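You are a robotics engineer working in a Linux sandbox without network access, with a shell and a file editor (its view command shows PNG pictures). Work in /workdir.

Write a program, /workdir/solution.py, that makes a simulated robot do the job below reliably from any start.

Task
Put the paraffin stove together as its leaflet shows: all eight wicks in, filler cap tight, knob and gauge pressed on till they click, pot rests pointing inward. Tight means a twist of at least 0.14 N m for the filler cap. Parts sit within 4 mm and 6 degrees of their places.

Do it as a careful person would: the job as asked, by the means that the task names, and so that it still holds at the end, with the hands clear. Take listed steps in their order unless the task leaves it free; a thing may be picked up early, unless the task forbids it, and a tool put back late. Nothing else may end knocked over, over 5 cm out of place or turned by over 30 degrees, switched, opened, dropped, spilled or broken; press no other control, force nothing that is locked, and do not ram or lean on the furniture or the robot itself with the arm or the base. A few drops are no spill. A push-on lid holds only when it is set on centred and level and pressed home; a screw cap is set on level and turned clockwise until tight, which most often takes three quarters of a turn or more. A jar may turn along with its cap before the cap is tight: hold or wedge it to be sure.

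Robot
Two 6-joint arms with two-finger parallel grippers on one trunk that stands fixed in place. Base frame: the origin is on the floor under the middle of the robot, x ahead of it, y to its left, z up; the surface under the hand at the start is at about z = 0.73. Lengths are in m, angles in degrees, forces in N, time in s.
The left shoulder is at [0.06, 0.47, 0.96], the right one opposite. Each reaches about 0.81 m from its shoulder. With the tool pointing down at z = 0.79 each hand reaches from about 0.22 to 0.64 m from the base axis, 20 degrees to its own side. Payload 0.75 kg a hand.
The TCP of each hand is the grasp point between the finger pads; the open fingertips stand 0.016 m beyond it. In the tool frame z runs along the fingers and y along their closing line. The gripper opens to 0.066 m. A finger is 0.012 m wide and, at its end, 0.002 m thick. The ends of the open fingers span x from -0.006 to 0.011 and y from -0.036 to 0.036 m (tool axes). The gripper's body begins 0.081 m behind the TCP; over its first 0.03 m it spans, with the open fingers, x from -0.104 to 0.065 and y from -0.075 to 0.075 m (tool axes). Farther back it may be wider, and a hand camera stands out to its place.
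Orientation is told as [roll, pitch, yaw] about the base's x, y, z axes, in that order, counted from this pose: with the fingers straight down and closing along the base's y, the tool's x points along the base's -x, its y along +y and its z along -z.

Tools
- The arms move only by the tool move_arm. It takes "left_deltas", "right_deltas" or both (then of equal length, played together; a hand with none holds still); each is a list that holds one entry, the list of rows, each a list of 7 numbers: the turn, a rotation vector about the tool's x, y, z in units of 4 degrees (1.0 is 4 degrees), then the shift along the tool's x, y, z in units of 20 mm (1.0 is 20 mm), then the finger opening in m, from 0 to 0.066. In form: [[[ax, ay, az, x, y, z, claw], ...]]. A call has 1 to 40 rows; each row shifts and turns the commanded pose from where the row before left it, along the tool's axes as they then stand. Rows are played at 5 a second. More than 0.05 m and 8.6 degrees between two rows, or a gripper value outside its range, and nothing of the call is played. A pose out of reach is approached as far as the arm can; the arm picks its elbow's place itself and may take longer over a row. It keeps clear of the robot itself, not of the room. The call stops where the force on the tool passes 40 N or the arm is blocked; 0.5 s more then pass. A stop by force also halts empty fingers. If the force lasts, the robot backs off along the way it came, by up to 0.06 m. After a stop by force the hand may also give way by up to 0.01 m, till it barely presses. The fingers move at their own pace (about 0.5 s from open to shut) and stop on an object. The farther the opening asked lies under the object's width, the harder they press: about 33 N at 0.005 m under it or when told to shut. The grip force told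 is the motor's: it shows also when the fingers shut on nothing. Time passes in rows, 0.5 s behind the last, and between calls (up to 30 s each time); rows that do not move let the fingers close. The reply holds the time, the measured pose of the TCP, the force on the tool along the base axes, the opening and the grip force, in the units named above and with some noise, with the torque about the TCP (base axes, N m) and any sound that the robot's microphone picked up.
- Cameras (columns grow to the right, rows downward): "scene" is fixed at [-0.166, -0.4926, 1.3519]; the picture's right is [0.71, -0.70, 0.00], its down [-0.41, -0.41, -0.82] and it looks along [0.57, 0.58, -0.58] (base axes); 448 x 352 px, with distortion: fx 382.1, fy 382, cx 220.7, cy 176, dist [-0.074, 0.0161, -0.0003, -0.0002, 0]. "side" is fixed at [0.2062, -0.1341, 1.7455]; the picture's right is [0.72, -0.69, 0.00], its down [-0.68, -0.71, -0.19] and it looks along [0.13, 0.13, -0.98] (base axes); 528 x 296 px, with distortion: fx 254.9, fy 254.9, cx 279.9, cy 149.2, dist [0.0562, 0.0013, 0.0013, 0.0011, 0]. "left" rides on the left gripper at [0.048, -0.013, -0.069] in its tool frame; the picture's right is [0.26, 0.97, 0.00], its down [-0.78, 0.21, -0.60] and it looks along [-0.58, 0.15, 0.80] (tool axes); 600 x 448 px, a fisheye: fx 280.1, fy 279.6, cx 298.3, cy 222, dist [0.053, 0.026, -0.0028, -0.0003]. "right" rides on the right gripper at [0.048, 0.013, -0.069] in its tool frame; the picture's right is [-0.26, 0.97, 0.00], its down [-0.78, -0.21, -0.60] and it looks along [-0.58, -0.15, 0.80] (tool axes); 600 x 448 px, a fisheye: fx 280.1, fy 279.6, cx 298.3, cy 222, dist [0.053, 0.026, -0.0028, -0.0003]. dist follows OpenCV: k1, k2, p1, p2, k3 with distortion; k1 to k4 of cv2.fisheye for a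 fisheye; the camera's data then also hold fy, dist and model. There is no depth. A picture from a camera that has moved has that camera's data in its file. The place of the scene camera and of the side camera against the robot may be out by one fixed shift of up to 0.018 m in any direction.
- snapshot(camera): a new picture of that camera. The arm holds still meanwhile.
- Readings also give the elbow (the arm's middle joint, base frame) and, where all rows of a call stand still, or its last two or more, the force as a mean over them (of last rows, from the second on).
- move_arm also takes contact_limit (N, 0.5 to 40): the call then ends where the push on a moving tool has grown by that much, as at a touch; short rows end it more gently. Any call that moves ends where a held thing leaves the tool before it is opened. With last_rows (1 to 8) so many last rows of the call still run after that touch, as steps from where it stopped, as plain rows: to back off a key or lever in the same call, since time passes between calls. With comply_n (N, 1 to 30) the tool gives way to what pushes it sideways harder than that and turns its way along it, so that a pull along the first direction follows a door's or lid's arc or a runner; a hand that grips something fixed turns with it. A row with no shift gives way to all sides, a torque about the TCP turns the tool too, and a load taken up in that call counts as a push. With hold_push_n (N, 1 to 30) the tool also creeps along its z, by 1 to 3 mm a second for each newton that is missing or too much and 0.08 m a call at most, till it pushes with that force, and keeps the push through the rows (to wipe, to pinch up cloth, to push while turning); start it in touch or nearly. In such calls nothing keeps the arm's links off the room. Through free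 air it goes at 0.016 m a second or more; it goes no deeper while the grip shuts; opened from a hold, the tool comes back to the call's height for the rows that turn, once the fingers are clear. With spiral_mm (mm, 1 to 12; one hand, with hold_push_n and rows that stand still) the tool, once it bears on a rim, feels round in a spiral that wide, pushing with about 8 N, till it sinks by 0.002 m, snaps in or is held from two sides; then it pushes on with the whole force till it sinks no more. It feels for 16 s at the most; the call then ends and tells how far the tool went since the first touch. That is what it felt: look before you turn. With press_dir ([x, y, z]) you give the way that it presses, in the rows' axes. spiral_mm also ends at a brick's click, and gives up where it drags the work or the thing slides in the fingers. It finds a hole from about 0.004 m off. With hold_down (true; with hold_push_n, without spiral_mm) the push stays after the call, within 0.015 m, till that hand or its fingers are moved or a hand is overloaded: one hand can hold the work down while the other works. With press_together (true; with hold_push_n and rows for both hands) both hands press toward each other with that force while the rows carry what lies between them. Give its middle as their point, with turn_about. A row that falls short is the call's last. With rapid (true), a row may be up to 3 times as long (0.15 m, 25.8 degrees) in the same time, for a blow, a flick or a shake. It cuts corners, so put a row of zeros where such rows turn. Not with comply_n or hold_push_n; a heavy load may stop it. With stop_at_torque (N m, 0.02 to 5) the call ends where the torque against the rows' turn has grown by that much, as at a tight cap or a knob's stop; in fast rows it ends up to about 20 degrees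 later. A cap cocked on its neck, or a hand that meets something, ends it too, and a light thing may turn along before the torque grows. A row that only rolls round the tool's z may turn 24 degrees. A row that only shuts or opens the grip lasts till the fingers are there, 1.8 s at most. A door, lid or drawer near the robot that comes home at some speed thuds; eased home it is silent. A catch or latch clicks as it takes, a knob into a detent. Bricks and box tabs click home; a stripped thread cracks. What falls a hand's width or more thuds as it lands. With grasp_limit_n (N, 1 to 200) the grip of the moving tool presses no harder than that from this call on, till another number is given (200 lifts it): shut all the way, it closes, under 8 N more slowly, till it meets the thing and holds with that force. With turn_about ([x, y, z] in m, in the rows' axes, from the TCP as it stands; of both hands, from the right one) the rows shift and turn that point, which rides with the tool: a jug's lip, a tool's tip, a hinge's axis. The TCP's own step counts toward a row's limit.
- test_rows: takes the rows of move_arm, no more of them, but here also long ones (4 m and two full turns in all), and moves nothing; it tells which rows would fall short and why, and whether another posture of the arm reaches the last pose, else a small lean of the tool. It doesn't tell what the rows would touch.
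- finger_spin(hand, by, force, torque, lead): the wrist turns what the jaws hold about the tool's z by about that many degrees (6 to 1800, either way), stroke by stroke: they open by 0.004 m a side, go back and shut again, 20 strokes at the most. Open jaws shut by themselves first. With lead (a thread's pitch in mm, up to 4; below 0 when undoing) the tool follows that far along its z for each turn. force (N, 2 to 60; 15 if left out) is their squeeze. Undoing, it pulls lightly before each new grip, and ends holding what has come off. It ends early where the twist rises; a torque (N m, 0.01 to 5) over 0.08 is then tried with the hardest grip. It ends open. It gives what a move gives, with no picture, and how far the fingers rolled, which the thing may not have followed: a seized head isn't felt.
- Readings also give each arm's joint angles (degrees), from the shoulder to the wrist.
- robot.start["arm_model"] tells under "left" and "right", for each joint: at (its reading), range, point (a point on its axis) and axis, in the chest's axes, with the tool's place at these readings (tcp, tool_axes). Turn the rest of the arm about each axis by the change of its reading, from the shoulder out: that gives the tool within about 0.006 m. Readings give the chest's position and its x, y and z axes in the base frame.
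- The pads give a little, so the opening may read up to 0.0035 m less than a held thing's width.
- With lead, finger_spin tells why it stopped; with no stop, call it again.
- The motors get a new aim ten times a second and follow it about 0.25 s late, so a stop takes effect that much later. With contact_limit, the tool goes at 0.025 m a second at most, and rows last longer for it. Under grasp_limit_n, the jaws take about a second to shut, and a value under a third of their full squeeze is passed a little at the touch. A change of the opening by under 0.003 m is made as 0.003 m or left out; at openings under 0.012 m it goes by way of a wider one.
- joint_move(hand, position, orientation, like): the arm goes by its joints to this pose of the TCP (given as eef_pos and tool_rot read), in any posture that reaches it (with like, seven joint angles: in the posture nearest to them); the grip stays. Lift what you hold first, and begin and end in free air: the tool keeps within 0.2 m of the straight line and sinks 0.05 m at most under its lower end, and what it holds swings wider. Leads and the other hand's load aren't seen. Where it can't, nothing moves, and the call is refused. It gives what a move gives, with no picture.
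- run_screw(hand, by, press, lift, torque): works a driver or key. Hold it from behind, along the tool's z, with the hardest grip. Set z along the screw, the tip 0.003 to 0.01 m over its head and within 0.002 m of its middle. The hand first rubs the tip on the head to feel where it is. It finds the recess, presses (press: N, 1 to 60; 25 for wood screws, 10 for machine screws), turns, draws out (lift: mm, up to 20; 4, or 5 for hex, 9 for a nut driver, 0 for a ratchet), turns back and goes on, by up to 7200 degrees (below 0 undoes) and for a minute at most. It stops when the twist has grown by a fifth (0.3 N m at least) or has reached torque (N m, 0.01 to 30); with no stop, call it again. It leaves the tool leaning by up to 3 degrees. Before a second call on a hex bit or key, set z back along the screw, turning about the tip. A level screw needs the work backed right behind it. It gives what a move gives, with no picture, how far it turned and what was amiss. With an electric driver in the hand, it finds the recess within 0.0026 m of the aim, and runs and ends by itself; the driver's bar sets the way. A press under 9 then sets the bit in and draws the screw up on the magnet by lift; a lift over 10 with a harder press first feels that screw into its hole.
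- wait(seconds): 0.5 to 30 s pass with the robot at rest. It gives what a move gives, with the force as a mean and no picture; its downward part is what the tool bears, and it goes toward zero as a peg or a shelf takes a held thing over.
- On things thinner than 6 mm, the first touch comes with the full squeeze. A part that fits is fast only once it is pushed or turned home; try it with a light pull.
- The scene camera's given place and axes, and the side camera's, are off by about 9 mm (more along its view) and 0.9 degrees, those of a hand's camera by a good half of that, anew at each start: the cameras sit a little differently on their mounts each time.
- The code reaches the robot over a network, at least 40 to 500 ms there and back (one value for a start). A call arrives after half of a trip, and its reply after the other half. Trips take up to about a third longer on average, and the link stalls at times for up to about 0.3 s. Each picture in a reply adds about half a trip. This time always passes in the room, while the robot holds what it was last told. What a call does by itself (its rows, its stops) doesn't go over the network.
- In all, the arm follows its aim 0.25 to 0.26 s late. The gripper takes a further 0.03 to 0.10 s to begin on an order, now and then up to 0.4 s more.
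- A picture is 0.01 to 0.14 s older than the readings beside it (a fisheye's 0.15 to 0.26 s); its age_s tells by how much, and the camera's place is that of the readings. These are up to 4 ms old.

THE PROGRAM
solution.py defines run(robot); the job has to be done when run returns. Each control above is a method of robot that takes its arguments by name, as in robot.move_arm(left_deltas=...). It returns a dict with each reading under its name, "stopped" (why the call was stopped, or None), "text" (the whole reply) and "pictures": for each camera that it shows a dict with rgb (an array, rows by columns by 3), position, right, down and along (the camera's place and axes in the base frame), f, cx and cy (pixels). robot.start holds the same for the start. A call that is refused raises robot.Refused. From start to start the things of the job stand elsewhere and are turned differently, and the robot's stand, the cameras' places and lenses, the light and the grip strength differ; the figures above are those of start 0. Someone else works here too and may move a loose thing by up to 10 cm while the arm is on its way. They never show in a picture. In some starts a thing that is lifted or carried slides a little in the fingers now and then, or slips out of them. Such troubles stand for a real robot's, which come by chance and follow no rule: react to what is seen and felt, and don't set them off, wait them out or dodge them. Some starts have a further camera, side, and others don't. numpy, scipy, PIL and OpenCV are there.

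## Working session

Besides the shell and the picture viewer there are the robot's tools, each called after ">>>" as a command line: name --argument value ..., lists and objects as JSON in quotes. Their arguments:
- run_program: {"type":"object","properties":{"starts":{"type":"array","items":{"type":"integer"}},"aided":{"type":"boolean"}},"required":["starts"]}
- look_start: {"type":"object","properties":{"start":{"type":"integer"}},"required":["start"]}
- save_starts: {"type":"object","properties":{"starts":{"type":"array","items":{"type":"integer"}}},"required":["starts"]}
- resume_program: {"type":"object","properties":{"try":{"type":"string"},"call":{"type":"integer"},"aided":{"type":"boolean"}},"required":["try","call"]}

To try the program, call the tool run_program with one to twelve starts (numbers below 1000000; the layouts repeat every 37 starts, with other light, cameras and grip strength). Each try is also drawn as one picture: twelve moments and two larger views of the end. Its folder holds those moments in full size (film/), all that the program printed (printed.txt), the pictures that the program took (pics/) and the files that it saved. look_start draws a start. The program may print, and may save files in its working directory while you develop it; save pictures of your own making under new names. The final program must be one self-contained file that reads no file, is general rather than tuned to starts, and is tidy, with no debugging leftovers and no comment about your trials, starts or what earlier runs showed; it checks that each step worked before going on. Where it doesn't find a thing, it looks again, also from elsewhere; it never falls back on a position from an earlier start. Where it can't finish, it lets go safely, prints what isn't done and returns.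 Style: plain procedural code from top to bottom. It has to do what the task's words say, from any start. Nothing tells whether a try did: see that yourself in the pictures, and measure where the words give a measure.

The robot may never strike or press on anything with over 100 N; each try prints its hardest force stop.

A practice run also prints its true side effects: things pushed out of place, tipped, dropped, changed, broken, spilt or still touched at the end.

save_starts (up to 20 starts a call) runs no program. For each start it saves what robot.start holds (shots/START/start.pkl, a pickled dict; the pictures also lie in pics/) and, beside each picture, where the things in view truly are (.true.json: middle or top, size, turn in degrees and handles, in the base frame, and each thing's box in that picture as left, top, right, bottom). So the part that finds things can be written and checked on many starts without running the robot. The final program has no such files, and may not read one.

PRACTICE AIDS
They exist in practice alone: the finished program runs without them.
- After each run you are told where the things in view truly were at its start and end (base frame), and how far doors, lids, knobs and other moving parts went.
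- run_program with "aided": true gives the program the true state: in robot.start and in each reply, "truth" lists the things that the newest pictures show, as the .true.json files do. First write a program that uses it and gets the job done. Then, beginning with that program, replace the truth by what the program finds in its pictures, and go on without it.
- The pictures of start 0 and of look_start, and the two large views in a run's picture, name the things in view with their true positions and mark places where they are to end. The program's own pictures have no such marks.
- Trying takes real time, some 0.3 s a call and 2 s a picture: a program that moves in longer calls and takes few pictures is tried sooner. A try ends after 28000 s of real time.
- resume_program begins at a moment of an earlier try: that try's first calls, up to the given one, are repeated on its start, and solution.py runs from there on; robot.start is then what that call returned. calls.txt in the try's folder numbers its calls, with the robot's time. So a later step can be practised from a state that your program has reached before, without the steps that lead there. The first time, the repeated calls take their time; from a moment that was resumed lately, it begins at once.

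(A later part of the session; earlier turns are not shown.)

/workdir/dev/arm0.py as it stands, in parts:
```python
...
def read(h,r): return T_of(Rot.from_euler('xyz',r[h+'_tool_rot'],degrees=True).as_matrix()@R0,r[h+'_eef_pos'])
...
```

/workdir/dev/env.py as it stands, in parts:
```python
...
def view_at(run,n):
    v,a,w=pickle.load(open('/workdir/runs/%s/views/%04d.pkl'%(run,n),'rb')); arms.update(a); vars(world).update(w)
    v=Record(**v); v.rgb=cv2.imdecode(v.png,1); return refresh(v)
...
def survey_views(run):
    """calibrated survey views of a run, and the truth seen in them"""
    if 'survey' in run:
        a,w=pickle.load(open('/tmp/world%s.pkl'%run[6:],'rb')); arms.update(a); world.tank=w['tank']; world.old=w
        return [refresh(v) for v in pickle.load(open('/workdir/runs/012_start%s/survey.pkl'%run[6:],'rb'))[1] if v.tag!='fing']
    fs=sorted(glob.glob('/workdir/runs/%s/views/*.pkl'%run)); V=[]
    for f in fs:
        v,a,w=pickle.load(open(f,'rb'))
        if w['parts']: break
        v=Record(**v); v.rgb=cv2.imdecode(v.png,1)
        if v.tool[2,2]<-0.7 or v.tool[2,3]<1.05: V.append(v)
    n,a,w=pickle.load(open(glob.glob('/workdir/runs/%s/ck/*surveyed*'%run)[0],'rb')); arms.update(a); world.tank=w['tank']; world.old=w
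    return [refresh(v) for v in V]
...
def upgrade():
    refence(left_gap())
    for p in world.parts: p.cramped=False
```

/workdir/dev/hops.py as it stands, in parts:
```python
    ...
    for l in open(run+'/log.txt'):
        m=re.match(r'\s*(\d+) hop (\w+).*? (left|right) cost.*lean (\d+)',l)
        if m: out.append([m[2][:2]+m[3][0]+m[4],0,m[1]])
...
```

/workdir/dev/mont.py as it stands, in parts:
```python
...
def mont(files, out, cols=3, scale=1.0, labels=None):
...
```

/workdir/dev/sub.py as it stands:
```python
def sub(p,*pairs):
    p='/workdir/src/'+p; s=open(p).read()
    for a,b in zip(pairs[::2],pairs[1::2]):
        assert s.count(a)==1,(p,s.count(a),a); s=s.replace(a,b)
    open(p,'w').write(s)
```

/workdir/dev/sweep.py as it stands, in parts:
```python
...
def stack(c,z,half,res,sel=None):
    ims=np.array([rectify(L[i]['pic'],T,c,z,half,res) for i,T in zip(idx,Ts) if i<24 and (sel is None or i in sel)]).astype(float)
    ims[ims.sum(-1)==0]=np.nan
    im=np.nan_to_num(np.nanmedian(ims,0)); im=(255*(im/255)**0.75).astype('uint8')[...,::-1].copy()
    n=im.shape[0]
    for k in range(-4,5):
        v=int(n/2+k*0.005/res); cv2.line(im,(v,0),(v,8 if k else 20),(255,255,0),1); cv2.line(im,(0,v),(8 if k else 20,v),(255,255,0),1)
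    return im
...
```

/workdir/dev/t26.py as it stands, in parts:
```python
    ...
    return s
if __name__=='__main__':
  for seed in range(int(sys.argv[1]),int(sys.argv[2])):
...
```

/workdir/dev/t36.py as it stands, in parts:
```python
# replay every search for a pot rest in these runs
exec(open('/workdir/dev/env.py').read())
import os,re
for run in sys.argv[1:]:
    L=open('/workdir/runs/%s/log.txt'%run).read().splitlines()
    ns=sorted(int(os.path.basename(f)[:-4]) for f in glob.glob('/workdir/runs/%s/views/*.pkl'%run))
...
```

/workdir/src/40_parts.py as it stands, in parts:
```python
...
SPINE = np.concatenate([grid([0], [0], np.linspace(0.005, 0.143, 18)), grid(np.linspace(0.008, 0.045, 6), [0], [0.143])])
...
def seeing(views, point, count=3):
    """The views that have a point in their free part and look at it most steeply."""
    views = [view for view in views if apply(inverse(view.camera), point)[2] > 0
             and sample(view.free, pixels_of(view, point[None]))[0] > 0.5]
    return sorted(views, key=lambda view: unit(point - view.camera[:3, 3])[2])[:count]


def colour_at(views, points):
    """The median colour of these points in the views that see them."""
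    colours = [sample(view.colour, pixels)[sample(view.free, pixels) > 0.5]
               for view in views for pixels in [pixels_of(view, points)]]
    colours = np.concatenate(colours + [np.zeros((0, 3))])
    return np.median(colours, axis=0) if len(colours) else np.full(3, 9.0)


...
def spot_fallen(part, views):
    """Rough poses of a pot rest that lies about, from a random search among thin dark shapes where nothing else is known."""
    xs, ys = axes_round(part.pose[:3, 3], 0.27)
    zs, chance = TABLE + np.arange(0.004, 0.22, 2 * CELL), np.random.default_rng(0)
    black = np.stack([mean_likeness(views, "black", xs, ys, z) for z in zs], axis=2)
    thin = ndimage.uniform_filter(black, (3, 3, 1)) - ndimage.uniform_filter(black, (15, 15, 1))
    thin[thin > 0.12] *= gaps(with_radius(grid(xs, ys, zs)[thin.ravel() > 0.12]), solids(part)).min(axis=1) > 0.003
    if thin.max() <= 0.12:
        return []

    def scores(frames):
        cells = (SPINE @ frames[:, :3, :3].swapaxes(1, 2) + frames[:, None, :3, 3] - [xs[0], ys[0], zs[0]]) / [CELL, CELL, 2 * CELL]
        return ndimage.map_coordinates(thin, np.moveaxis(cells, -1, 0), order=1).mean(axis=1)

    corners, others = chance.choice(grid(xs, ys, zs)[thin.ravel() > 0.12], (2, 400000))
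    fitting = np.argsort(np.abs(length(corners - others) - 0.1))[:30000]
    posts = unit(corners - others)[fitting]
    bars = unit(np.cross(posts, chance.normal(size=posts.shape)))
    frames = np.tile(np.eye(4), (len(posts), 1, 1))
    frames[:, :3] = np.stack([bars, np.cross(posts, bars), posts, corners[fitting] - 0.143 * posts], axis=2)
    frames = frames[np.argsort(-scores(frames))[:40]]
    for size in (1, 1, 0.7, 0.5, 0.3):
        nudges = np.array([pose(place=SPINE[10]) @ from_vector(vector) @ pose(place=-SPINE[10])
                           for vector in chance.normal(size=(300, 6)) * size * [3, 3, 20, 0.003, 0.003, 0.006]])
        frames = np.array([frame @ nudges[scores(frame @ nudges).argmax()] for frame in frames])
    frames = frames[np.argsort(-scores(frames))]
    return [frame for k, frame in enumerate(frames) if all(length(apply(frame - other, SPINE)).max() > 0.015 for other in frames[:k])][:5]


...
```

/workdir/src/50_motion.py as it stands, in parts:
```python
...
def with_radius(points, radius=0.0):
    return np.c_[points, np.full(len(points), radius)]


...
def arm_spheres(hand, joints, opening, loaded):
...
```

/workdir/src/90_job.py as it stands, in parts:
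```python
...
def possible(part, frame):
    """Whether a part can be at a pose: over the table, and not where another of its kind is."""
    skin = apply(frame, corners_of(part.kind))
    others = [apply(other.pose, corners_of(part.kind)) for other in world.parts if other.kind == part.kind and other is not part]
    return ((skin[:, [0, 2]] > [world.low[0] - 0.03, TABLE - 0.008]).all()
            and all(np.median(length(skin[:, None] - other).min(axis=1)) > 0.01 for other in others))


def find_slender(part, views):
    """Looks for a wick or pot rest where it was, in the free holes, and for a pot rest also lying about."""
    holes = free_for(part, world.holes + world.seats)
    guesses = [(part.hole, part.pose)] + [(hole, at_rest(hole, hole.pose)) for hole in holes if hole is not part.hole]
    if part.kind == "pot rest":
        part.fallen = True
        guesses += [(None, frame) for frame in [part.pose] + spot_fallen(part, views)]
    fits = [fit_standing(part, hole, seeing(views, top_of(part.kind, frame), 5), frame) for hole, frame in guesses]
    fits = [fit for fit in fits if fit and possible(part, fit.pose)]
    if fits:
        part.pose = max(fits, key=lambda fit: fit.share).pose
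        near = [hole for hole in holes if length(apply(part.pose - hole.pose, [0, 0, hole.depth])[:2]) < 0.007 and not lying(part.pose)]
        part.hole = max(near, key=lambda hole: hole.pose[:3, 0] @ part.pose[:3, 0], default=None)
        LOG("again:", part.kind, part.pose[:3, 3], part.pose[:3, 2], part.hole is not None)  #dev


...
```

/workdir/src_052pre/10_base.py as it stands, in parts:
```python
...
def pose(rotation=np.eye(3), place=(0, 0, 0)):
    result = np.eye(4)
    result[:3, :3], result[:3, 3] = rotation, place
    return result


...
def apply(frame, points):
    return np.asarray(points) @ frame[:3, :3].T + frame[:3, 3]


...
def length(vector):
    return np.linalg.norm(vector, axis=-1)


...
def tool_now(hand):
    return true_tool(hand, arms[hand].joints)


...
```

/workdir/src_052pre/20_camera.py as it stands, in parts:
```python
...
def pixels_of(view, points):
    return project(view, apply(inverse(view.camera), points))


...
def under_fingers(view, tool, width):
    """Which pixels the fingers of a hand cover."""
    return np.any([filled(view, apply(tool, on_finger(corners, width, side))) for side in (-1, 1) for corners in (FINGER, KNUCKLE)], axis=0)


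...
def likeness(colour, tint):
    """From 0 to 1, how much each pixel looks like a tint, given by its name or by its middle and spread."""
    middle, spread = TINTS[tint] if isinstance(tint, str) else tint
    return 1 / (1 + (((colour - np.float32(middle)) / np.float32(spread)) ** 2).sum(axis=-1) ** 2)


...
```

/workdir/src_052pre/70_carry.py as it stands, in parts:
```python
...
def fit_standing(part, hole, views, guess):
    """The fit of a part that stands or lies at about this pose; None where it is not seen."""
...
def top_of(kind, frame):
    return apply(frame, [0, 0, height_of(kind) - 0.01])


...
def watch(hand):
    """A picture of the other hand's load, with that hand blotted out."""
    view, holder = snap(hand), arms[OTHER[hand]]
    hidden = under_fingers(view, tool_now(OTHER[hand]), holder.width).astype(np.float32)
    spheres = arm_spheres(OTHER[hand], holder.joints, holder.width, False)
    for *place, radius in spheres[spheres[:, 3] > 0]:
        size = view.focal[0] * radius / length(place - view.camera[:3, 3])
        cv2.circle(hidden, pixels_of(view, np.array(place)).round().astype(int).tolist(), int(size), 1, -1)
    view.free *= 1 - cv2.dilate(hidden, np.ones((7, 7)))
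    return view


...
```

```bash
cd /workdir; for f in $(grep -l "TROUBLE.*left the tool" runs/0[3-5]*/log.txt); do r=$(echo $f | cut -d/ -f2); grep -n "TROUBLE.*left the tool" $f | while IFS=: read n rest; do h=$(head -$n $f | grep " hop " | tail -1 | cut -c1-140); k=$(echo "$h" | sed 's/.* hop \(.*\) \(left\|right\) cost.*/\1/'); a=$(tail -n +$n $f | grep -m1 "again: $k" | cut -c1-100); echo "$r $(echo $rest | cut -d' ' -f1) $(echo $rest | grep -o 'row [0-9]*') | $(echo $h | sed 's/cost.*lean/lean/; s/goal.*//') | $a | $(tail -2 runs/$r/printed.txt | head -1 | cut -c1-30)"; done; done
```

```text
035_start14 461 row 6 | 453 hop heat shield left lean 0 from [0.585 0.321] to [0.349 0.127]  |  491 again: heat shield [ -50.9 -124.9] | EXC Trouble('the pot rest is n
041_start13 585 row 8 | 577 hop inner sleeve left lean 0 from [0.332 0.28 ] to [0.393 0.039]  |  615 again: inner sleeve [-0.4 -1.3] | Not fitted: pot rest.
041_start13 668 row 7 | 661 hop heat shield left lean 0 from [0.575 0.245] to [0.393 0.039]  |  698 again: heat shield [-0.385 -0.051] | Not fitted: pot rest.
041_start35 1039 row 6 | 1029 hop pot rest left lean 20 from [ 0.352 -0.053] to [0.447 0.02 ]  | 1083 again: pot rest 0.50 [ 0.  -1.2 41.7] | Not fitted: pot rest, pot rest
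042_start25 183 row 6 | 169 hop pot rest right lean 10 from [ 0.531 -0.246] to [0.273 0.025]  |  | Not fitted: cap, gauge, knob, 
043_start101 156 row 5 | 148 hop heat shield left lean 0 from [0.625 0.255] to [0.386 0.056]  |  190 again: heat shield [-47.5  -5.5] | Not fitted: cap, gauge, knob, 
043_start104 168 row 7 | 154 hop pot rest right lean 20 from [ 0.531 -0.165] to [ 0.404 -0.008]  |  202 again: pot rest [ 0.532 -0.162  0.744] [-0.006  0.047  0.999] True | Not fitted: cap, gauge, knob, 
043_start25 158 row 5 | 150 hop heat shield left lean 0 from [0.587 0.283] to [0.356 0.034]  |  192 again: heat shield [-31.5 -83.5] | Not fitted: cap, gauge, knob, 
045_start45 766 row 8 | 751 hop pot rest left lean 30 from [ 0.394 -0.036] to [0.485 0.042]  |  800 again: pot rest [ 0.393 -0.037  0.785] [0.011 0.031 0.999] True | The stove is put together.
045_start48 738 row 16 | 730 hop flame spreader left lean 0 from [0.371 0.405] to [0.386 0.092]  |  770 again: flame spreader None | Not fitted: flame spreader, po
045_start48 785 row 15 | 770 hop flame spreader left lean 20 from [0.386 0.226] to [0.387 0.092]  |  833 again: flame spreader None | Not fitted: flame spreader, po
045_start52 610 row 7 | 602 hop inner sleeve left lean 0 from [0.4 0.304] to [0.444 0.093]  |  644 again: inner sleeve [-6.5 -2.5] | Not fitted: pot rest.
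045_start52 1082 row 10 | 1068 hop pot rest right lean 52 from [ 0.667 -0.109] to [0.457 0.011]  | 1116 again: pot rest 0.31 [  0.  173.5 158.7] | Not fitted: pot rest.
048_start57 611 row 7 | 602 hop inner sleeve left lean 0 from [0.29 0.288] to [0.37 0.066]  |  645 again: inner sleeve None | Not fitted: inner sleeve, oute
048_start66 702 row 8 | 695 hop outer sleeve left lean 0 from [0.437 0.341] to [0.337 0.101]  |  736 again: outer sleeve [ 0.7 -5.3] | The stove is put together.
051_start1006 802 row 7 | 788 hop pot rest right lean 10 from [ 0.504 -0.234] to [ 0.39 -0.056]  |  836 again: pot rest [ 0.502 -0.235  0.744] [0.001 0.054 0.999] True | Not fitted: cap, gauge, knob, 
051_start1006 1094 row 8 | 1080 hop pot rest left lean 0 from [0.309 0.03 ] to [0.391 0.112]  | 1126 again: pot rest [ 0.407 -0.192  0.729] [0.758 0.651 0.044] False | Not fitted: cap, gauge, knob, 
051_start1008 179 row 6 | 164 hop outer sleeve left lean 0 from [0.484 0.143] to [0.477 0.252]  |  229 again: outer sleeve [0.493 0.205 0.73 ] [-0.002 -0.005  1.   ] [np.float64(0.51)] | Not fitted: cap, gauge, knob, 
```

```bash
cd /workdir; for r in 044 046 047 049; do echo $r $(ls -d runs/${r}_* | sed 's/.*start//' | tr '\n' ' '); grep -h "DROP\|TROUBLE" runs/${r}_*/log.txt | sed 's/^ *[0-9]* //' | cut -c1-60 | sort | uniq -c | sort -rn | head -6; done; cat dev/main_drop.py dev/main_rests.py; sed -n 175,250p src/20_camera.py
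```

```text
044 1000 1001 1002 1003 37 38 39 40 41 42 43 44
     12 TROUBLE the inner sleeve is not where it was
      9 TROUBLE the left arm was stopped: dropped
      6 TROUBLE the tank is not where it was
      3 TROUBLE the right hand does not get at the pot rest's place
      2 TROUBLE the right arm was stopped: dropped
      2 TROUBLE no hand can take the pot rest to its place
046 52
      1 TROUBLE resumed
047 48
      1 TROUBLE resumed
049 0
exec(open('/workdir/dev/main_rests.py').read())
_pick=pick; _n=[0]; _rng=np.random.default_rng(START)
def pick(part,hand,hold):
    _pick(part,hand,hold)
    if part.kind=='pot rest' and START>=100 and not lying(part.pose):
        _n[0]+=1
        if _n[0] in (1,4):
            d=unit(world.tank[:2,3]-part.pose[:2,3])*_rng.uniform(0.0,0.07)+_rng.normal(0,0.008,2)
            try: slide(hand,shifted(tool_now(hand),*d,0.01))
            except Trouble: pass
            LOG('DROP',d); set_grip(hand,0.03); set_grip(hand,0)
def assemble():
    survey()
    lay_out_seats()
    CHECKPOINT("surveyed")
    persist(bring_tank)
    for seat in world.seats:
        if seat.kind in ("heat shield","pot rest"):
            CHECKPOINT(seat.kind)
            persist(mount, [part for part in world.parts if part.kind == seat.kind])
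def main(robot): _run(robot)
        to_cameras = inverse(view.camera) @ np.array(frames)
        pixels, out = (project(view, np.einsum("fij,pj->fpi", to_cameras[:, :3, :3], outline[:, :3] + 1e-4 * step)
                               + to_cameras[:, None, :3, 3]) for step in (0, outline[:, 6:9]))
        softened, across = [cv2.GaussianBlur(shades, (0, 0), 1.2) for shades in view.shades], 2.5 * unit(out - pixels)
        changes = np.array([sample(soft, pixels - across) - sample(soft, pixels + across) for soft in softened])
        totals += (np.clip(contrast(changes, outline[:, 9:]), 0, 0.4) * sample(view.free, pixels)).sum(axis=1)
    return frames[totals.argmax()]


def grid(*axes):
    return np.stack(np.meshgrid(*axes, indexing="ij"), axis=-1).reshape(-1, len(axes))


# ---------------------------------------------------------------- searching level planes

CELL = 0.002


def axes_round(middle, half):
    return [np.arange(m - h, m + h, CELL) for m, h in zip(middle[:2], np.broadcast_to(half, 2))]


def from_above(view, image, xs, ys, height):
    """An image of a view laid out on a level plane, and how well the view sees each spot: best from straight above."""
    spots = apply(inverse(view.camera), grid(xs, ys, [height]).reshape(len(xs), len(ys), 3)).astype(np.float32)
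    pixels = project(view, spots)
    steep = np.float32(view.camera[2, 3] - height) / length(spots)
    return sample(image, pixels), sample(view.free, pixels) * ((steep > 0.53) & (spots[..., 2] > 0)) * steep ** 4


def stamp(spots, radius):
    """A filter kernel that takes the mean over discs round these spots."""
    size = int(np.ceil((np.abs(spots[:, :2]).max() + radius) / CELL))
    cells = grid(*[np.arange(-size, size + 1) * CELL] * 2)
    inside = np.clip((radius - length(cells[:, None] - spots[:, :2]).min(axis=1)) / CELL + 0.5, 0, 1)
    return (inside / inside.sum()).reshape(2 * size + 1, -1).astype(np.float32)


def filtered(image, kernel):
    return cv2.filter2D(image.astype(np.float32), -1, kernel.astype(np.float32), borderType=cv2.BORDER_CONSTANT)


def peaks(match, xs, ys, count=1):
    """The highest peaks of a map, each with its place on the table."""
    rows, columns = np.nonzero(match == ndimage.maximum_filter(match, 7))
    return [(match[rows[k], columns[k]], np.array([xs[rows[k]], ys[columns[k]], TABLE]))
            for k in np.argsort(-match[rows, columns])[:count]]


def edge_map(views, xs, ys, height):
    """The edges on which these views agree on a level plane, as complex numbers with twice the angle of their normals."""
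    edges, seen = 0, 0.2
    for view in views:
        shades, free = from_above(view, view.shades[0], xs, ys, height)
        slope = np.gradient(shades, axis=0) + 1j * np.gradient(shades, axis=1)
        doubled = (slope ** 2).sum(axis=2)
        edges, seen = edges + free * doubled / (np.abs(doubled) + 0.004), seen + free
    return edges / seen


def edge_match(edges, outline, width=CELL):
    """How well a map of edges shows a level outline round each spot."""
    steps = CELL * np.arange(size := -int((np.abs(outline[:, :2]).max() + width) / CELL), 1 - size)
    distances = length(grid(steps, steps)[:, None] - outline[:, :2])
    weights = np.clip(1 - distances.min(axis=1) / width, 0, 1)
    kernel = (weights * (outline[distances.argmin(axis=1), 6:8] @ [1, 1j]) ** 2 / weights.sum()).reshape(len(steps), -1)
    return filtered(edges.real, kernel.real) + filtered(edges.imag, kernel.imag)


def mean_likeness(views, tint, xs, ys, height):
    """How much each spot of a plane looks like a tint in all the views that see it."""
    maps, seen = np.array([from_above(view, likeness(view.colour, tint), xs, ys, height) for view in views]).swapaxes(0, 1)
    return ((np.sqrt(np.maximum(maps, 0)) * seen).sum(axis=0) / (seen.sum(axis=0) + 0.1)) ** 2
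```

```bash
cd /workdir; cat > dev/t37.py <<'EOF'
# collect the searches for a pot rest: state + views, pickled small
exec(open('/workdir/dev/env.py').read())
import os
def cases(runs):
  for run in runs:
    L=open('/workdir/runs/%s/log.txt'%run).read().splitlines()
    ns=sorted(int(os.path.basename(f)[:-4]) for f in glob.glob('/workdir/runs/%s/views/*.pkl'%run))
    for i,l in enumerate(L):
        if 'TROUBLE' in l and ('dropped' in l or 'left the tool' in l) and 'pot rest' in [x for x in L[:i] if ' hop ' in x][-1]:
            a=int(l.split()[0]); nxt=[x for x in L[i+1:] if 'tank 0.' in x or 'tank 1.' in x]
            if not nxt: continue
            b=int(nxt[0].split()[0]); V=[view_at(run,n) for n in ns if a<n<=b]
            if not V: continue
            upgrade(); T=[]
            for v in V:
                for t in v.truth or []:
                    if t['name']=='pot rest' and all(length(np.subtract(t['centre'],u['centre']))>0.005 for u in T): T.append(t)
            yield run,a,V,world.wanted,T
if __name__=='__main__':
  for run,a,V,p,T in cases(sys.argv[1:]):
    p.fallen=True; t0=time.time(); G=spot_fallen(p,V); print(run,a,len(V),[(np.round(t['centre'],2).tolist(),t['tilt']) for t in T if t['tilt']>6],'%.0fs'%(time.time()-t0))
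    for g in [p.pose]+G:
        W=seeing(V,top_of(p.kind,g),5); f=fit_standing(p,None,W,g)
        if f:
            c=apply(f.pose,[.0225,0,.074]); e=min([length(t['centre']-c) for t in T],default=9)
            dark=np.mean([likeness(colour_at(W,apply(f.pose,[q])),'black') for q in SPINE])
            print('     %.2f/%3d dark %.2f'%(f.share,f.count,dark),c,'tilt %.0f err %.0f'%(np.degrees(np.arccos(f.pose[2,2])),e*1000),'' if possible(p,f.pose) else 'IMPOSSIBLE',flush=True)
EOF
export OMP_NUM_THREADS=1; (python3 dev/t37.py 051_start1005 051_start1006 051_start1007 > /tmp/a.txt 2>&1 & python3 dev/t37.py 051_start1008 051_start1009 051_start1011 > /tmp/b.txt 2>&1; wait); cat /tmp/a.txt /tmp/b.txt
```

```text
051_start1005 431 14 [([0.47, 0.02, 0.75], 100)] 10s
     0.88/510 dark 0.93 [0.47 0.02 0.75] tilt 101 err 2 
     0.67/444 dark 0.99 [0.49 0.02 0.76] tilt 78 err 23 
051_start1005 652 14 [([0.47, 0.02, 0.75], 100)] 10s
     0.84/508 dark 0.99 [0.54 0.05 0.75] tilt 100 err 70 
     0.63/376 dark 0.95 [0.5  0.05 0.77] tilt 79 err 50 
     0.61/396 dark 0.87 [0.52 0.05 0.73] tilt 77 err 61 IMPOSSIBLE
     0.60/354 dark 0.95 [0.5  0.05 0.77] tilt 79 err 50 
     0.59/315 dark 0.80 [0.51 0.05 0.77] tilt 99 err 52 
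051_start1006 802 14 [] 10s
     0.66/477 dark 0.52 [ 0.5  -0.21  0.82] tilt 3 err 3 
051_start1006 852 22 [([0.45, -0.13, 0.74], 90)] 14s
     0.79/543 dark 0.97 [ 0.45 -0.13  0.73] tilt 91 err 2 
     0.74/481 dark 0.97 [ 0.45 -0.13  0.74] tilt 90 err 2 
     0.67/402 dark 0.88 [ 0.46 -0.14  0.76] tilt 89 err 28 
     0.66/430 dark 0.93 [ 0.47 -0.15  0.71] tilt 91 err 39 IMPOSSIBLE
051_start1006 1094 14 [([0.45, -0.13, 0.74], 90)] 10s
     0.57/333 dark 0.83 [0.33 0.03 0.86] tilt 2 err 3 
     0.56/249 dark 0.66 [0.33 0.03 0.9 ] tilt 177 err 36 
     0.50/ 85 dark 0.86 [ 0.46 -0.14  0.75] tilt 92 err 24 IMPOSSIBLE
     0.46/ 91 dark 0.23 [ 0.22 -0.24  0.87] tilt 162 err 289 IMPOSSIBLE
051_start1006 1148 22 [([0.45, -0.13, 0.74], 90), ([0.74, -0.18, 0.74], 90)] 14s
     0.64/117 dark 0.96 [ 0.45 -0.13  0.75] tilt 83 err 16 IMPOSSIBLE
     0.81/119 dark 0.99 [ 0.45 -0.13  0.73] tilt 91 err 2 IMPOSSIBLE
     0.47/120 dark 0.57 [ 0.45 -0.13  0.76] tilt 84 err 26 
     0.58/120 dark 0.67 [ 0.46 -0.15  0.72] tilt 90 err 32 IMPOSSIBLE
     0.50/133 dark 0.79 [ 0.46 -0.15  0.76] tilt 88 err 36 IMPOSSIBLE
051_start1007 481 14 [([0.5, -0.12, 0.74], 90)] 10s
     0.84/463 dark 1.00 [ 0.5  -0.12  0.73] tilt 91 err 5 
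     0.66/474 dark 0.90 [ 0.51 -0.13  0.75] tilt 89 err 24 
     0.52/ 74 dark 0.17 [ 0.23 -0.04  0.84] tilt 177 err 305 IMPOSSIBLE
     0.56/ 80 dark 0.19 [ 0.23 -0.04  0.82] tilt 177 err 298 IMPOSSIBLE
     0.58/ 84 dark 0.18 [ 0.23 -0.04  0.86] tilt 177 err 311 IMPOSSIBLE
051_start1007 709 14 [([0.5, -0.12, 0.74], 90), ([0.37, 0.02, 0.85], 23)] 10s
051_start1008 567 14 [([0.49, -0.18, 0.74], 90)] 9s
     0.70/529 dark 1.00 [ 0.5  -0.18  0.73] tilt 90 err 5 
     0.62/415 dark 0.90 [ 0.47 -0.18  0.76] tilt 88 err 35 
     0.68/430 dark 0.83 [ 0.47 -0.18  0.75] tilt 92 err 32 
     0.49/340 dark 0.96 [ 0.49 -0.17  0.72] tilt 82 err 14 IMPOSSIBLE
     0.65/401 dark 0.99 [ 0.48 -0.18  0.71] tilt 91 err 28 IMPOSSIBLE
051_start1008 775 14 [([0.49, -0.18, 0.74], 90), ([0.64, -0.23, 0.74], 78)] 10s
     0.78/301 dark 1.00 [ 0.5  -0.18  0.73] tilt 88 err 6 IMPOSSIBLE
     0.49/ 75 dark 0.98 [ 0.47 -0.18  0.74] tilt 104 err 21 IMPOSSIBLE
     0.53/ 88 dark 0.85 [ 0.46 -0.18  0.76] tilt 83 err 41 IMPOSSIBLE
     0.48/ 97 dark 0.19 [ 0.47 -0.18  0.76] tilt 85 err 36 
     0.64/236 dark 0.61 [ 0.49 -0.18  0.73] tilt 87 err 5 IMPOSSIBLE
051_start1009 456 14 [([0.48, -0.1, 0.74], 90)] 10s
     0.74/588 dark 0.99 [ 0.47 -0.1   0.73] tilt 89 err 3 
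     0.70/492 dark 0.99 [ 0.47 -0.12  0.76] tilt 90 err 29 
     0.59/342 dark 0.77 [ 0.47 -0.14  0.75] tilt 90 err 41 
     0.71/578 dark 0.99 [ 0.47 -0.1   0.73] tilt 89 err 3 
     0.70/405 dark 0.75 [ 0.47 -0.14  0.72] tilt 90 err 39 IMPOSSIBLE
051_start1009 670 14 [([0.48, -0.1, 0.74], 90)] 9s
     0.82/179 dark 0.93 [ 0.47 -0.1   0.74] tilt 89 err 4 IMPOSSIBLE
     0.60/107 dark 0.48 [ 0.47 -0.12  0.76] tilt 85 err 33 IMPOSSIBLE
     0.43/284 dark 0.32 [ 0.65 -0.16  0.8 ] tilt 163 err 192 
     0.49/116 dark 0.08 [ 0.46 -0.15  0.77] tilt 92 err 55 
051_start1011 451 14 [([0.49, 0.05, 0.74], 90)] 9s
     0.95/461 dark 1.00 [0.49 0.05 0.73] tilt 90 err 4 
     0.66/444 dark 0.94 [0.5  0.04 0.75] tilt 88 err 25 
     0.44/ 54 dark 0.10 [0.24 0.02 0.87] tilt 3 err 286 
     0.63/463 dark 0.80 [0.51 0.03 0.71] tilt 89 err 36 IMPOSSIBLE
051_start1011 665 14 [([0.49, 0.05, 0.74], 90)] 9s
     0.94/102 dark 1.00 [0.49 0.05 0.73] tilt 91 err 3 IMPOSSIBLE
     0.75/ 94 dark 0.85 [0.49 0.05 0.73] tilt 88 err 9 IMPOSSIBLE
     0.52/ 53 dark 0.80 [0.5  0.03 0.71] tilt 91 err 31 IMPOSSIBLE
```

```bash
cd /workdir; cat > dev/t38.py <<'EOF'
__name__='x'
exec(open('/workdir/dev/t37.py').read())
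for run,a,V,p,T in cases([sys.argv[1]]):
    if a!=int(sys.argv[2]): continue
    c=np.array([float(x) for x in sys.argv[3:6]]); ims=[]
    for v in seeing(V,c,8):
        u=pixels_of(v,c[None])[0].astype(int); x0=np.clip(u[0]-110,0,380); y0=np.clip(u[1]-110,0,228)
        ims.append(np.ascontiguousarray(v.rgb[y0:y0+220,x0:x0+220,::-1]))
    mont(ims,'/workdir/v/m.jpg',4,1.8)
EOF
python3 dev/t38.py 051_start1007 709 0.37 0.02 0.85
```

```text
(no output)
```

View /workdir/v/m.jpg

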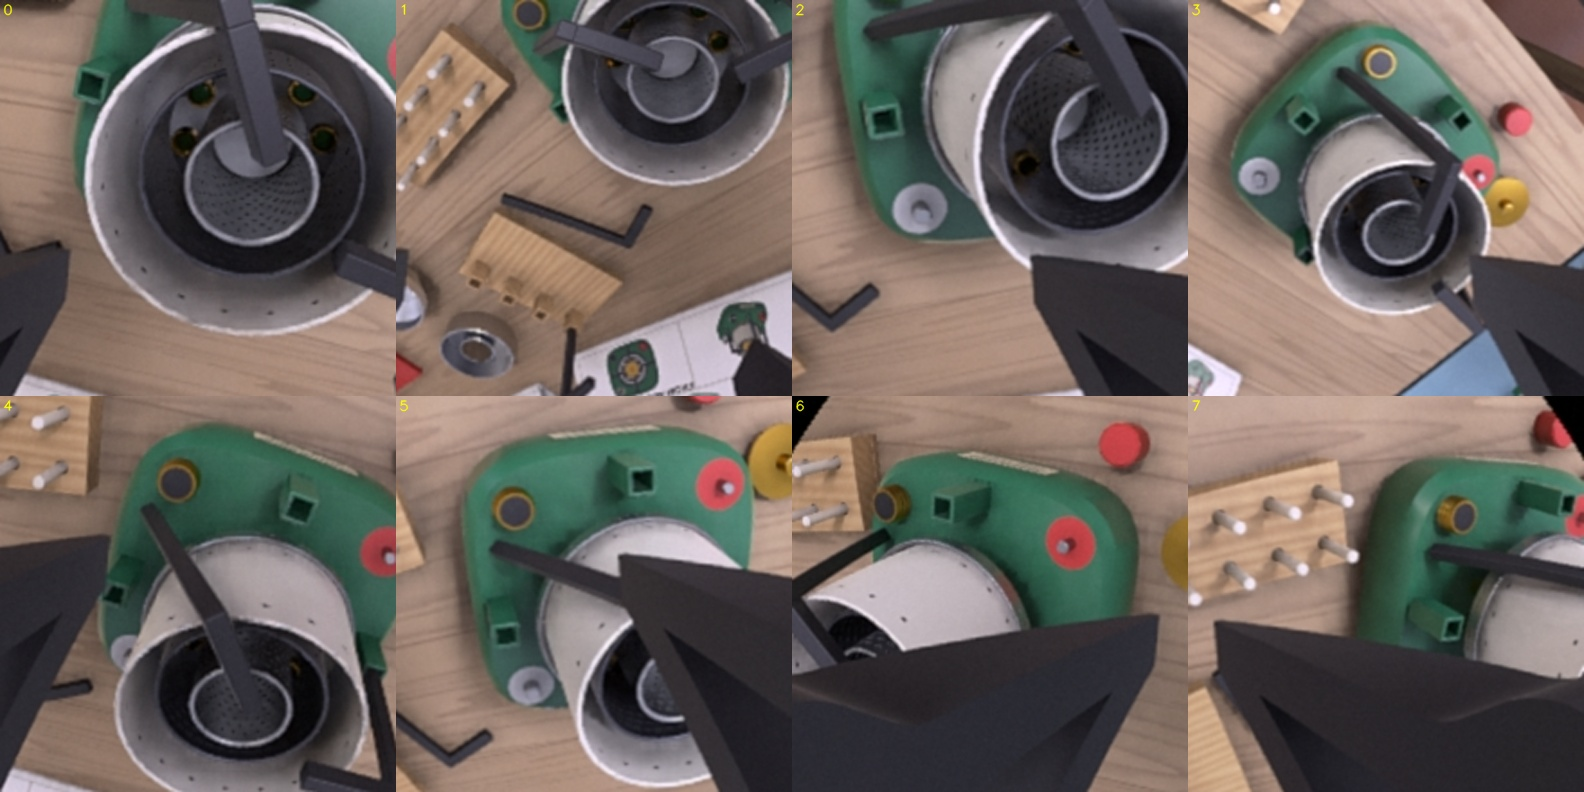

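```bash
cd /workdir; sed -n 1,94p src/20_camera.py
```

```text
# ---------------------------------------------------------------- pictures

# Colours as lightness, log(red / green) and log(green / blue), against the burner plate's grey.
TINTS = {"brass": ((-0.1, 0.22, 0.85), (2.0, 0.2, 0.38)), "green": ((-0.3, -0.45, 0.2), (1.0, 0.26, 0.25)),
         "red": ((-0.15, 0.85, 0.08), (1.0, 0.4, 0.3)), "white": ((0.45, 0.03, 0.06), (0.4, 0.1, 0.12)),
         "black": ((-0.6, 0.02, -0.03), (0.5, 0.13, 0.16)), "soot": ((-0.75, 0.09, 0.05), (0.4, 0.16, 0.2)),
         "steel": ((-0.28, 0.08, 0.08), (0.5, 0.16, 0.24)), "orange": ((0.2, 0.45, 0.35), (0.7, 0.28, 0.3))}
# Which way the colour changes on crossing an edge into the thing; "any" takes every change.
STEPS = {"any": (0, 0, 0), "dark": (-1, 0, 0), "light": (1, 0, 0), "brass": (0, 0.4, 0.9), "red": (0, 1, 0)}

# A finger's corners in mm: across, out from its pad, and along the tool.
FINGER = np.array([[-2.3, 0, 16], [8.5, 0, 16], [8.5, 2.2, 16], [-2.3, 2.2, 16], [16.7, 4, -25], [16.7, 20, -25],
                   [-16, 4, -25], [-16, 20, -25], [-26, 7, -54], [-26, 24, -54], [19, 6, -40], [19, 25, -40]])
KNUCKLE = np.array([[x, out, z] for out in (6, 30) for x, z in ((19, -37), (28, -48), (29, -58), (19, -64), (-18, -62))])
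FINGER_LINES = [((-1.56, 0, 14), (-24.25, 6.33, -48), (-1, 0, 0), 24, 7),
                ((8.88, 2.65, 14), (16.66, 19.82, -25), (0, 1, 0.4), 20, -99),
                ((0, -0.18, 15.42), (7, -0.22, 15.38), (0, 0, 1), 4, 15),
                ((5, 6.27, -56.28), (14, 6.25, -56.28), (0, 0, 1), 6, 38),
                ((7.8, 4.76, -30), (10.07, 5.96, -42), (-1, 0, 0), 6, 38)]


def on_finger(points, width, side):
    return (np.asarray(points) / 1000 + [0, width / 2, 0]) * [1, side, 1]


def project(view, points):
    """Pixels of points given in the camera's frame."""
    radius = length(points[..., :2]) + 1e-12
    angle = np.arctan2(radius, points[..., 2])
    scale = angle * (1 + sum(float(k) * (angle * angle) ** n for n, k in enumerate(view.dist, 1))) / radius
    return view.centre + view.focal * points[..., :2] * scale[..., None]


def pixels_of(view, points):
    return project(view, apply(inverse(view.camera), points))


def sample(image, pixels):
    """The image's values at pixels of any array shape; zero outside of it."""
    flat = pixels.reshape(-1, 2).astype(np.float32)
    rows = np.resize(flat, (len(flat) // 1000 + 1, 1000, 2))
    values = cv2.remap(image, rows[..., 0], rows[..., 1], cv2.INTER_LINEAR)
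    return values.reshape(-1, *image.shape[2:])[:len(flat)].reshape(pixels.shape[:-1] + image.shape[2:])


def filled(view, corners):
    """Which pixels a convex body with these corners covers."""
    between = corners[:, None, None] + np.linspace(0, 0.5, 5)[:, None] * (corners[None, :, None] - corners[:, None, None])
    pixels = pixels_of(view, between.reshape(-1, 3))
    mask = np.zeros(view.rgb.shape[:2], np.uint8)
    return cv2.fillConvexPoly(mask, cv2.convexHull(pixels.round().astype(np.int32)), 1)


def under_fingers(view, tool, width):
    """Which pixels the fingers of a hand cover."""
    return np.any([filled(view, apply(tool, on_finger(corners, width, side))) for side in (-1, 1) for corners in (FINGER, KNUCKLE)], axis=0)


def refresh(view):
    """Brings a view up to date with the calibration: its place, its colours and what the fingers leave free."""
    arm = arms[view.hand]
    view.tool = true_tool(view.hand, view.joints)
    view.camera = view.tool @ arm.mount
    rgb = view.rgb.astype(np.float32) / arm.grey.astype(np.float32)
    channels = np.float32([[1 / 3, 1, 0], [1 / 3, -1, 1], [1 / 3, 0, -1]])
    view.shades, view.colour = [rgb @ channels], np.log(rgb + 0.07) @ channels
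    rows, columns = np.indices(view.rgb.shape[:2])
    hidden = np.hypot(columns - view.centre[0], rows - view.centre[1]) > 326
    hidden[[0, -1]] = hidden[:, [0, -1]] = True
    hidden |= under_fingers(view, view.tool, view.width)
    view.free = 1 - cv2.dilate(hidden.astype(np.float32), np.ones((5, 5)))
    return view


def as_view(hand, picture):
    arm = arms[hand]
    return refresh(Record(hand=hand, rgb=picture["rgb"], joints=arm.joints, width=arm.width, dist=picture["dist"],
                          focal=np.array([picture["f"], picture["fy"]]), centre=np.array([picture["cx"], picture["cy"]])))


def snap(hand):
    return as_view(hand, world.robot.snapshot(camera=hand)["pictures"][hand])


def likeness(colour, tint):
    """From 0 to 1, how much each pixel looks like a tint, given by its name or by its middle and spread."""
    middle, spread = TINTS[tint] if isinstance(tint, str) else tint
    return 1 / (1 + (((colour - np.float32(middle)) / np.float32(spread)) ** 2).sum(axis=-1) ** 2)


# ---------------------------------------------------------------- fitting outlines to pictures
# An outline has a row for each point on an edge: place, direction along, direction outward, colour step.
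```

```bash
cd /workdir; cat > /tmp/e6.py <<'EOF'
import sys; sys.path.insert(0,'/workdir/dev')
from sub import sub
sub('20_camera.py',
'''def refresh(view):
''','''def under_spheres(view, spheres):
    """Which pixels these spheres cover."""
    hidden = np.zeros(view.rgb.shape[:2], np.uint8)
    for pixel, (*place, radius) in zip(pixels_of(view, spheres[:, :3]), spheres):
        cv2.circle(hidden, pixel.round().astype(int).tolist(), int(view.focal[0] * radius / length(place - view.camera[:3, 3])), 1, -1)
    return hidden


def blotted(view, hidden):
    """A view without these pixels and those next to them."""
    return Record(**{**vars(view), "free": view.free * (1 - cv2.dilate(hidden.astype(np.float32), np.ones((7, 7))))})


def refresh(view):
''')
sub('70_carry.py',
'''    hidden = under_fingers(view, tool_now(OTHER[hand]), holder.width).astype(np.float32)
    spheres = arm_spheres(OTHER[hand], holder.joints, holder.width, False)
    for *place, radius in spheres[spheres[:, 3] > 0]:
        size = view.focal[0] * radius / length(place - view.camera[:3, 3])
        cv2.circle(hidden, pixels_of(view, np.array(place)).round().astype(int).tolist(), int(size), 1, -1)
    view.free *= 1 - cv2.dilate(hidden, np.ones((7, 7)))
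    return view
''','''    spheres = arm_spheres(OTHER[hand], holder.joints, holder.width, False)
    return blotted(view, under_fingers(view, tool_now(OTHER[hand]), holder.width) | under_spheres(view, spheres[spheres[:, 3] > 0]))
''')
sub('40_parts.py',
'''    black = np.stack(''','''    others = np.concatenate([apply(other.pose, SPINE) for other in world.parts if other.kind == part.kind and other is not part])
    views = [blotted(view, under_spheres(view, with_radius(others, 0.007))) for view in views]
    black = np.stack(''')
EOF
python3 /tmp/e6.py
export OMP_NUM_THREADS=1; (python3 dev/t37.py 051_start1005 051_start1006 051_start1007 > /tmp/a.txt 2>&1 & python3 dev/t37.py 051_start1008 051_start1009 051_start1011 > /tmp/b.txt 2>&1; wait); cat /tmp/a.txt /tmp/b.txt
```

```text
051_start1005 431 14 [([0.47, 0.02, 0.75], 100)] 10s
     0.88/508 dark 0.92 [0.47 0.02 0.75] tilt 101 err 2 
     0.68/447 dark 0.99 [0.49 0.02 0.76] tilt 78 err 23 
051_start1005 652 14 [([0.47, 0.02, 0.75], 100)] 9s
     0.85/513 dark 0.99 [0.54 0.05 0.75] tilt 100 err 70 
     0.55/325 dark 0.93 [0.5  0.05 0.77] tilt 80 err 50 
     0.61/364 dark 0.95 [0.5  0.05 0.77] tilt 79 err 50 
     0.83/507 dark 0.99 [0.54 0.05 0.75] tilt 100 err 70 
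     0.59/386 dark 0.87 [0.52 0.05 0.73] tilt 77 err 61 IMPOSSIBLE
051_start1006 802 14 [] 9s
     0.66/477 dark 0.52 [ 0.5  -0.21  0.82] tilt 3 err 3 
051_start1006 852 22 [([0.45, -0.13, 0.74], 90)] 14s
     0.81/524 dark 0.97 [ 0.45 -0.13  0.73] tilt 91 err 4 
     0.69/415 dark 0.90 [ 0.46 -0.14  0.76] tilt 89 err 30 
     0.50/ 71 dark 0.99 [ 0.23 -0.01  0.86] tilt 177 err 281 
051_start1006 1094 14 [([0.45, -0.13, 0.74], 90)] 9s
     0.57/333 dark 0.83 [0.33 0.03 0.86] tilt 2 err 3 
     0.45/277 dark 0.65 [0.31 0.01 0.88] tilt 178 err 43 
051_start1006 1148 22 [([0.45, -0.13, 0.74], 90), ([0.74, -0.18, 0.74], 90)] 14s
     0.43/ 95 dark 0.63 [0.46 0.03 0.86] tilt 28 err 10 
051_start1007 481 14 [([0.5, -0.12, 0.74], 90)] 9s
     0.84/462 dark 1.00 [ 0.5  -0.12  0.73] tilt 91 err 5 
     0.70/501 dark 0.79 [ 0.51 -0.15  0.76] tilt 90 err 37 
     0.47/ 67 dark 0.19 [ 0.23 -0.04  0.82] tilt 177 err 298 IMPOSSIBLE
051_start1007 709 14 [([0.5, -0.12, 0.74], 90), ([0.37, 0.02, 0.85], 23)] 9s
     0.65/ 53 dark 0.93 [ 0.23 -0.05  0.87] tilt 165 err 158 IMPOSSIBLE
     0.64/ 55 dark 0.99 [ 0.22 -0.06  0.82] tilt 164 err 170 IMPOSSIBLE
051_start1008 567 14 [([0.49, -0.18, 0.74], 90)] 10s
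     0.70/523 dark 1.00 [ 0.5  -0.18  0.73] tilt 90 err 5 
     0.62/412 dark 0.90 [ 0.47 -0.18  0.76] tilt 88 err 35 
     0.68/432 dark 0.83 [ 0.47 -0.18  0.75] tilt 92 err 32 
     0.48/336 dark 0.93 [ 0.49 -0.18  0.75] tilt 101 err 13 
     0.61/368 dark 0.87 [ 0.48 -0.18  0.71] tilt 91 err 24 IMPOSSIBLE
051_start1008 775 14 [([0.49, -0.18, 0.74], 90), ([0.64, -0.23, 0.74], 78)] 9s
     0.73/519 dark 0.80 [ 0.64 -0.23  0.78] tilt 102 err 40 
     0.61/420 dark 0.85 [ 0.63 -0.23  0.78] tilt 78 err 38 
     0.73/493 dark 0.79 [ 0.65 -0.24  0.79] tilt 78 err 43 
     0.90/589 dark 0.88 [ 0.65 -0.23  0.74] tilt 78 err 5 
     0.69/449 dark 0.98 [ 0.66 -0.24  0.74] tilt 78 err 14 
051_start1009 456 14 [([0.48, -0.1, 0.74], 90)] 10s
     0.74/589 dark 0.99 [ 0.47 -0.1   0.73] tilt 89 err 3 
     0.70/491 dark 0.99 [ 0.47 -0.12  0.76] tilt 90 err 29 
     0.62/356 dark 0.76 [ 0.47 -0.14  0.75] tilt 90 err 41 
     0.65/479 dark 0.79 [ 0.47 -0.13  0.71] tilt 90 err 33 IMPOSSIBLE
     0.71/397 dark 0.75 [ 0.47 -0.14  0.71] tilt 91 err 38 IMPOSSIBLE
051_start1009 670 14 [([0.48, -0.1, 0.74], 90)] 9s
051_start1011 451 14 [([0.49, 0.05, 0.74], 90)] 9s
     0.95/460 dark 1.00 [0.49 0.05 0.73] tilt 90 err 4 
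     0.63/432 dark 0.94 [0.5  0.04 0.75] tilt 88 err 25 
     0.61/ 53 dark 0.97 [0.23 0.01 0.87] tilt 165 err 295 IMPOSSIBLE
     0.46/ 51 dark 0.85 [ 0.24 -0.03  0.87] tilt 9 err 296 IMPOSSIBLE
051_start1011 665 14 [([0.49, 0.05, 0.74], 90)] 9s
     0.50/312 dark 0.73 [ 0.59 -0.06  0.78] tilt 99 err 157 
     0.59/431 dark 0.87 [ 0.63 -0.04  0.77] tilt 83 err 173 
     0.48/367 dark 0.79 [ 0.64 -0.05  0.77] tilt 81 err 185 
     0.62/485 dark 0.75 [ 0.63 -0.06  0.73] tilt 83 err 178 IMPOSSIBLE
     0.48/269 dark 0.57 [ 0.59 -0.07  0.74] tilt 99 err 155 IMPOSSIBLE
```

```bash
cd /workdir; cat > /tmp/e7.py <<'EOF'
import sys; sys.path.insert(0,'/workdir/dev')
from sub import sub
sub('40_parts.py',
'''    thin[thin > 0.12] *= gaps''','''    thin[xs < world.low[0]] = 0
    thin[thin > 0.12] *= gaps''')
sub('90_job.py',
'''    """Whether a part can be at a pose: over the table, and not where another of its kind is."""''',
'''    """Whether a part can be at a pose: neither sunk into the table nor where another of its kind is."""''',
'''    return ((skin[:, [0, 2]] > [world.low[0] - 0.03, TABLE - 0.008]).all()
            and all(np.median(length(skin[:, None] - other).min(axis=1)) > 0.01 for other in others))
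''','''    return skin[:, 2].min() > TABLE - 0.008 and all(np.median(length(skin[:, None] - other).min(axis=1)) > 0.01 for other in others)
''',
'''    fits = [fit for fit in fits if fit and possible(part, fit.pose)]
''','''    fits = [fit for fit, (hole, _) in zip(fits, guesses) if fit and (hole or fit.count > 150) and possible(part, fit.pose)]
''')
EOF
python3 /tmp/e7.py
export OMP_NUM_THREADS=1; (python3 dev/t36.py 051_start1005 051_start1006 051_start1007 > /tmp/a.txt 2>&1 & python3 dev/t36.py 051_start1008 051_start1009 051_start1011 > /tmp/b.txt 2>&1; wait); cat /tmp/a.txt /tmp/b.txt; grep -n "def find_slender" -A16 src/90_job.py
```

```text
051_start1005 431 14 found [0.47 0.02 0.75] tilt 101 False err 2 [([0.47, 0.02, 0.75], 100)] 26s
051_start1005 652 14 found [0.54 0.05 0.75] tilt 100 False err 70 [([0.47, 0.02, 0.75], 100)] 29s
051_start1006 802 14 found [ 0.5  -0.21  0.82] tilt 3 True err 2 [] 24s
051_start1006 852 22 found [ 0.45 -0.13  0.73] tilt 91 False err 2 [([0.45, -0.13, 0.74], 90)] 30s
051_start1006 1094 14 found [0.33 0.03 0.86] tilt 2 True err 2 [([0.45, -0.13, 0.74], 90)] 28s
051_start1006 1148 22 found [0.33 0.03 0.86] tilt 1 True err 2 [([0.45, -0.13, 0.74], 90), ([0.74, -0.18, 0.74], 90)] 32s
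051_start1007 481 14 found [ 0.5  -0.12  0.73] tilt 91 False err 5 [([0.5, -0.12, 0.74], 90)] 26s
051_start1007 709 14 found [0.37 0.01 0.85] tilt 23 False err 5 [([0.5, -0.12, 0.74], 90), ([0.37, 0.02, 0.85], 23)] 27s
051_start1008 567 14 found [ 0.5  -0.18  0.73] tilt 90 False err 5 [([0.49, -0.18, 0.74], 90)] 25s
051_start1008 775 14 found [ 0.65 -0.23  0.74] tilt 78 False err 5 [([0.49, -0.18, 0.74], 90), ([0.64, -0.23, 0.74], 78)] 31s
051_start1009 456 14 found [ 0.47 -0.1   0.73] tilt 89 False err 3 [([0.48, -0.1, 0.74], 90)] 25s
051_start1009 670 14 NONE  [ 0.65 -0.2   0.82] tilt 3 True err 212 [([0.48, -0.1, 0.74], 90)] 31s
051_start1011 451 14 found [0.49 0.05 0.73] tilt 90 False err 4 [([0.49, 0.05, 0.74], 90)] 26s
051_start1011 665 14 found [ 0.63 -0.04  0.77] tilt 83 False err 173 [([0.49, 0.05, 0.74], 90)] 32s
244:def find_slender(part, views):
245-    """Looks for a wick or pot rest where it was, in the free holes, and for a pot rest also lying about."""
246-    holes = free_for(part, world.holes + world.seats)
247-    guesses = [(part.hole, part.pose)] + [(hole, at_rest(hole, hole.pose)) for hole in holes if hole is not part.hole]
248-    if part.kind == "pot rest":
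249-        part.fallen = True
250-        guesses += [(None, frame) for frame in [part.pose] + spot_fallen(part, views)]
251-    fits = [fit_standing(part, hole, seeing(views, top_of(part.kind, frame), 5), frame) for hole, frame in guesses]
252-    fits = [fit for fit, (hole, _) in zip(fits, guesses) if fit and (hole or fit.count > 150) and possible(part, fit.pose)]
253-    if fits:
254-        part.pose = max(fits, key=lambda fit: fit.share).pose
255-        near = [hole for hole in holes if length(apply(part.pose - hole.pose, [0, 0, hole.depth])[:2]) < 0.007 and not lying(part.pose)]
256-        part.hole = max(near, key=lambda hole: hole.pose[:3, 0] @ part.pose[:3, 0], default=None)
257-        LOG("again:", part.kind, part.pose[:3, 3], part.pose[:3, 2], part.hole is not None)  #dev
258-
259-
260-def fit_best(part, views, guesses, least):
```

```bash
cd /workdir; cat > dev/t39.py <<'EOF'
__name__='x'
exec(open('/workdir/dev/t37.py').read())
for run,a,V,p,T in cases([sys.argv[1]]):
    if a!=int(sys.argv[2]): continue
    c=np.array([float(x) for x in sys.argv[3:6]]); ims=[]; G=spot_fallen(p,V)
    for g in G: print(apply(g,[.0225,0,.074]),g[:3,2],g[:3,0])
    for v in seeing(V,c,8):
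        im=np.ascontiguousarray(v.rgb[...,::-1]).copy()
        for g in G:
            for u in pixels_of(v,apply(g,SPINE)): cv2.circle(im,tuple(u.round().astype(int).tolist()),1,(0,0,255),-1)
        u=pixels_of(v,c[None])[0].astype(int); x0=np.clip(u[0]-110,0,380); y0=np.clip(u[1]-110,0,228)
        ims.append(np.ascontiguousarray(im[y0:y0+220,x0:x0+220]))
    mont(ims,'/workdir/v/m.jpg',4,1.6)
EOF
python3 dev/t39.py 051_start1009 670 0.68 -0.12 0.735
```

```text
[ 0.64 -0.16  0.8 ] [-0.02  0.31 -0.95] [0.98 0.18 0.04]
[ 0.56 -0.31  0.89] [ 0.39 -0.15 -0.91] [0.91 0.19 0.36]
[ 0.53 -0.33  0.88] [ 0.49 -0.03 -0.87] [-0.52 -0.81 -0.26]
[ 0.56 -0.34  0.86] [-0.49  0.07  0.87] [-0.   -1.    0.08]
[ 0.56 -0.32  0.89] [ 0.42 -0.03 -0.91] [0.9  0.15 0.41]
```

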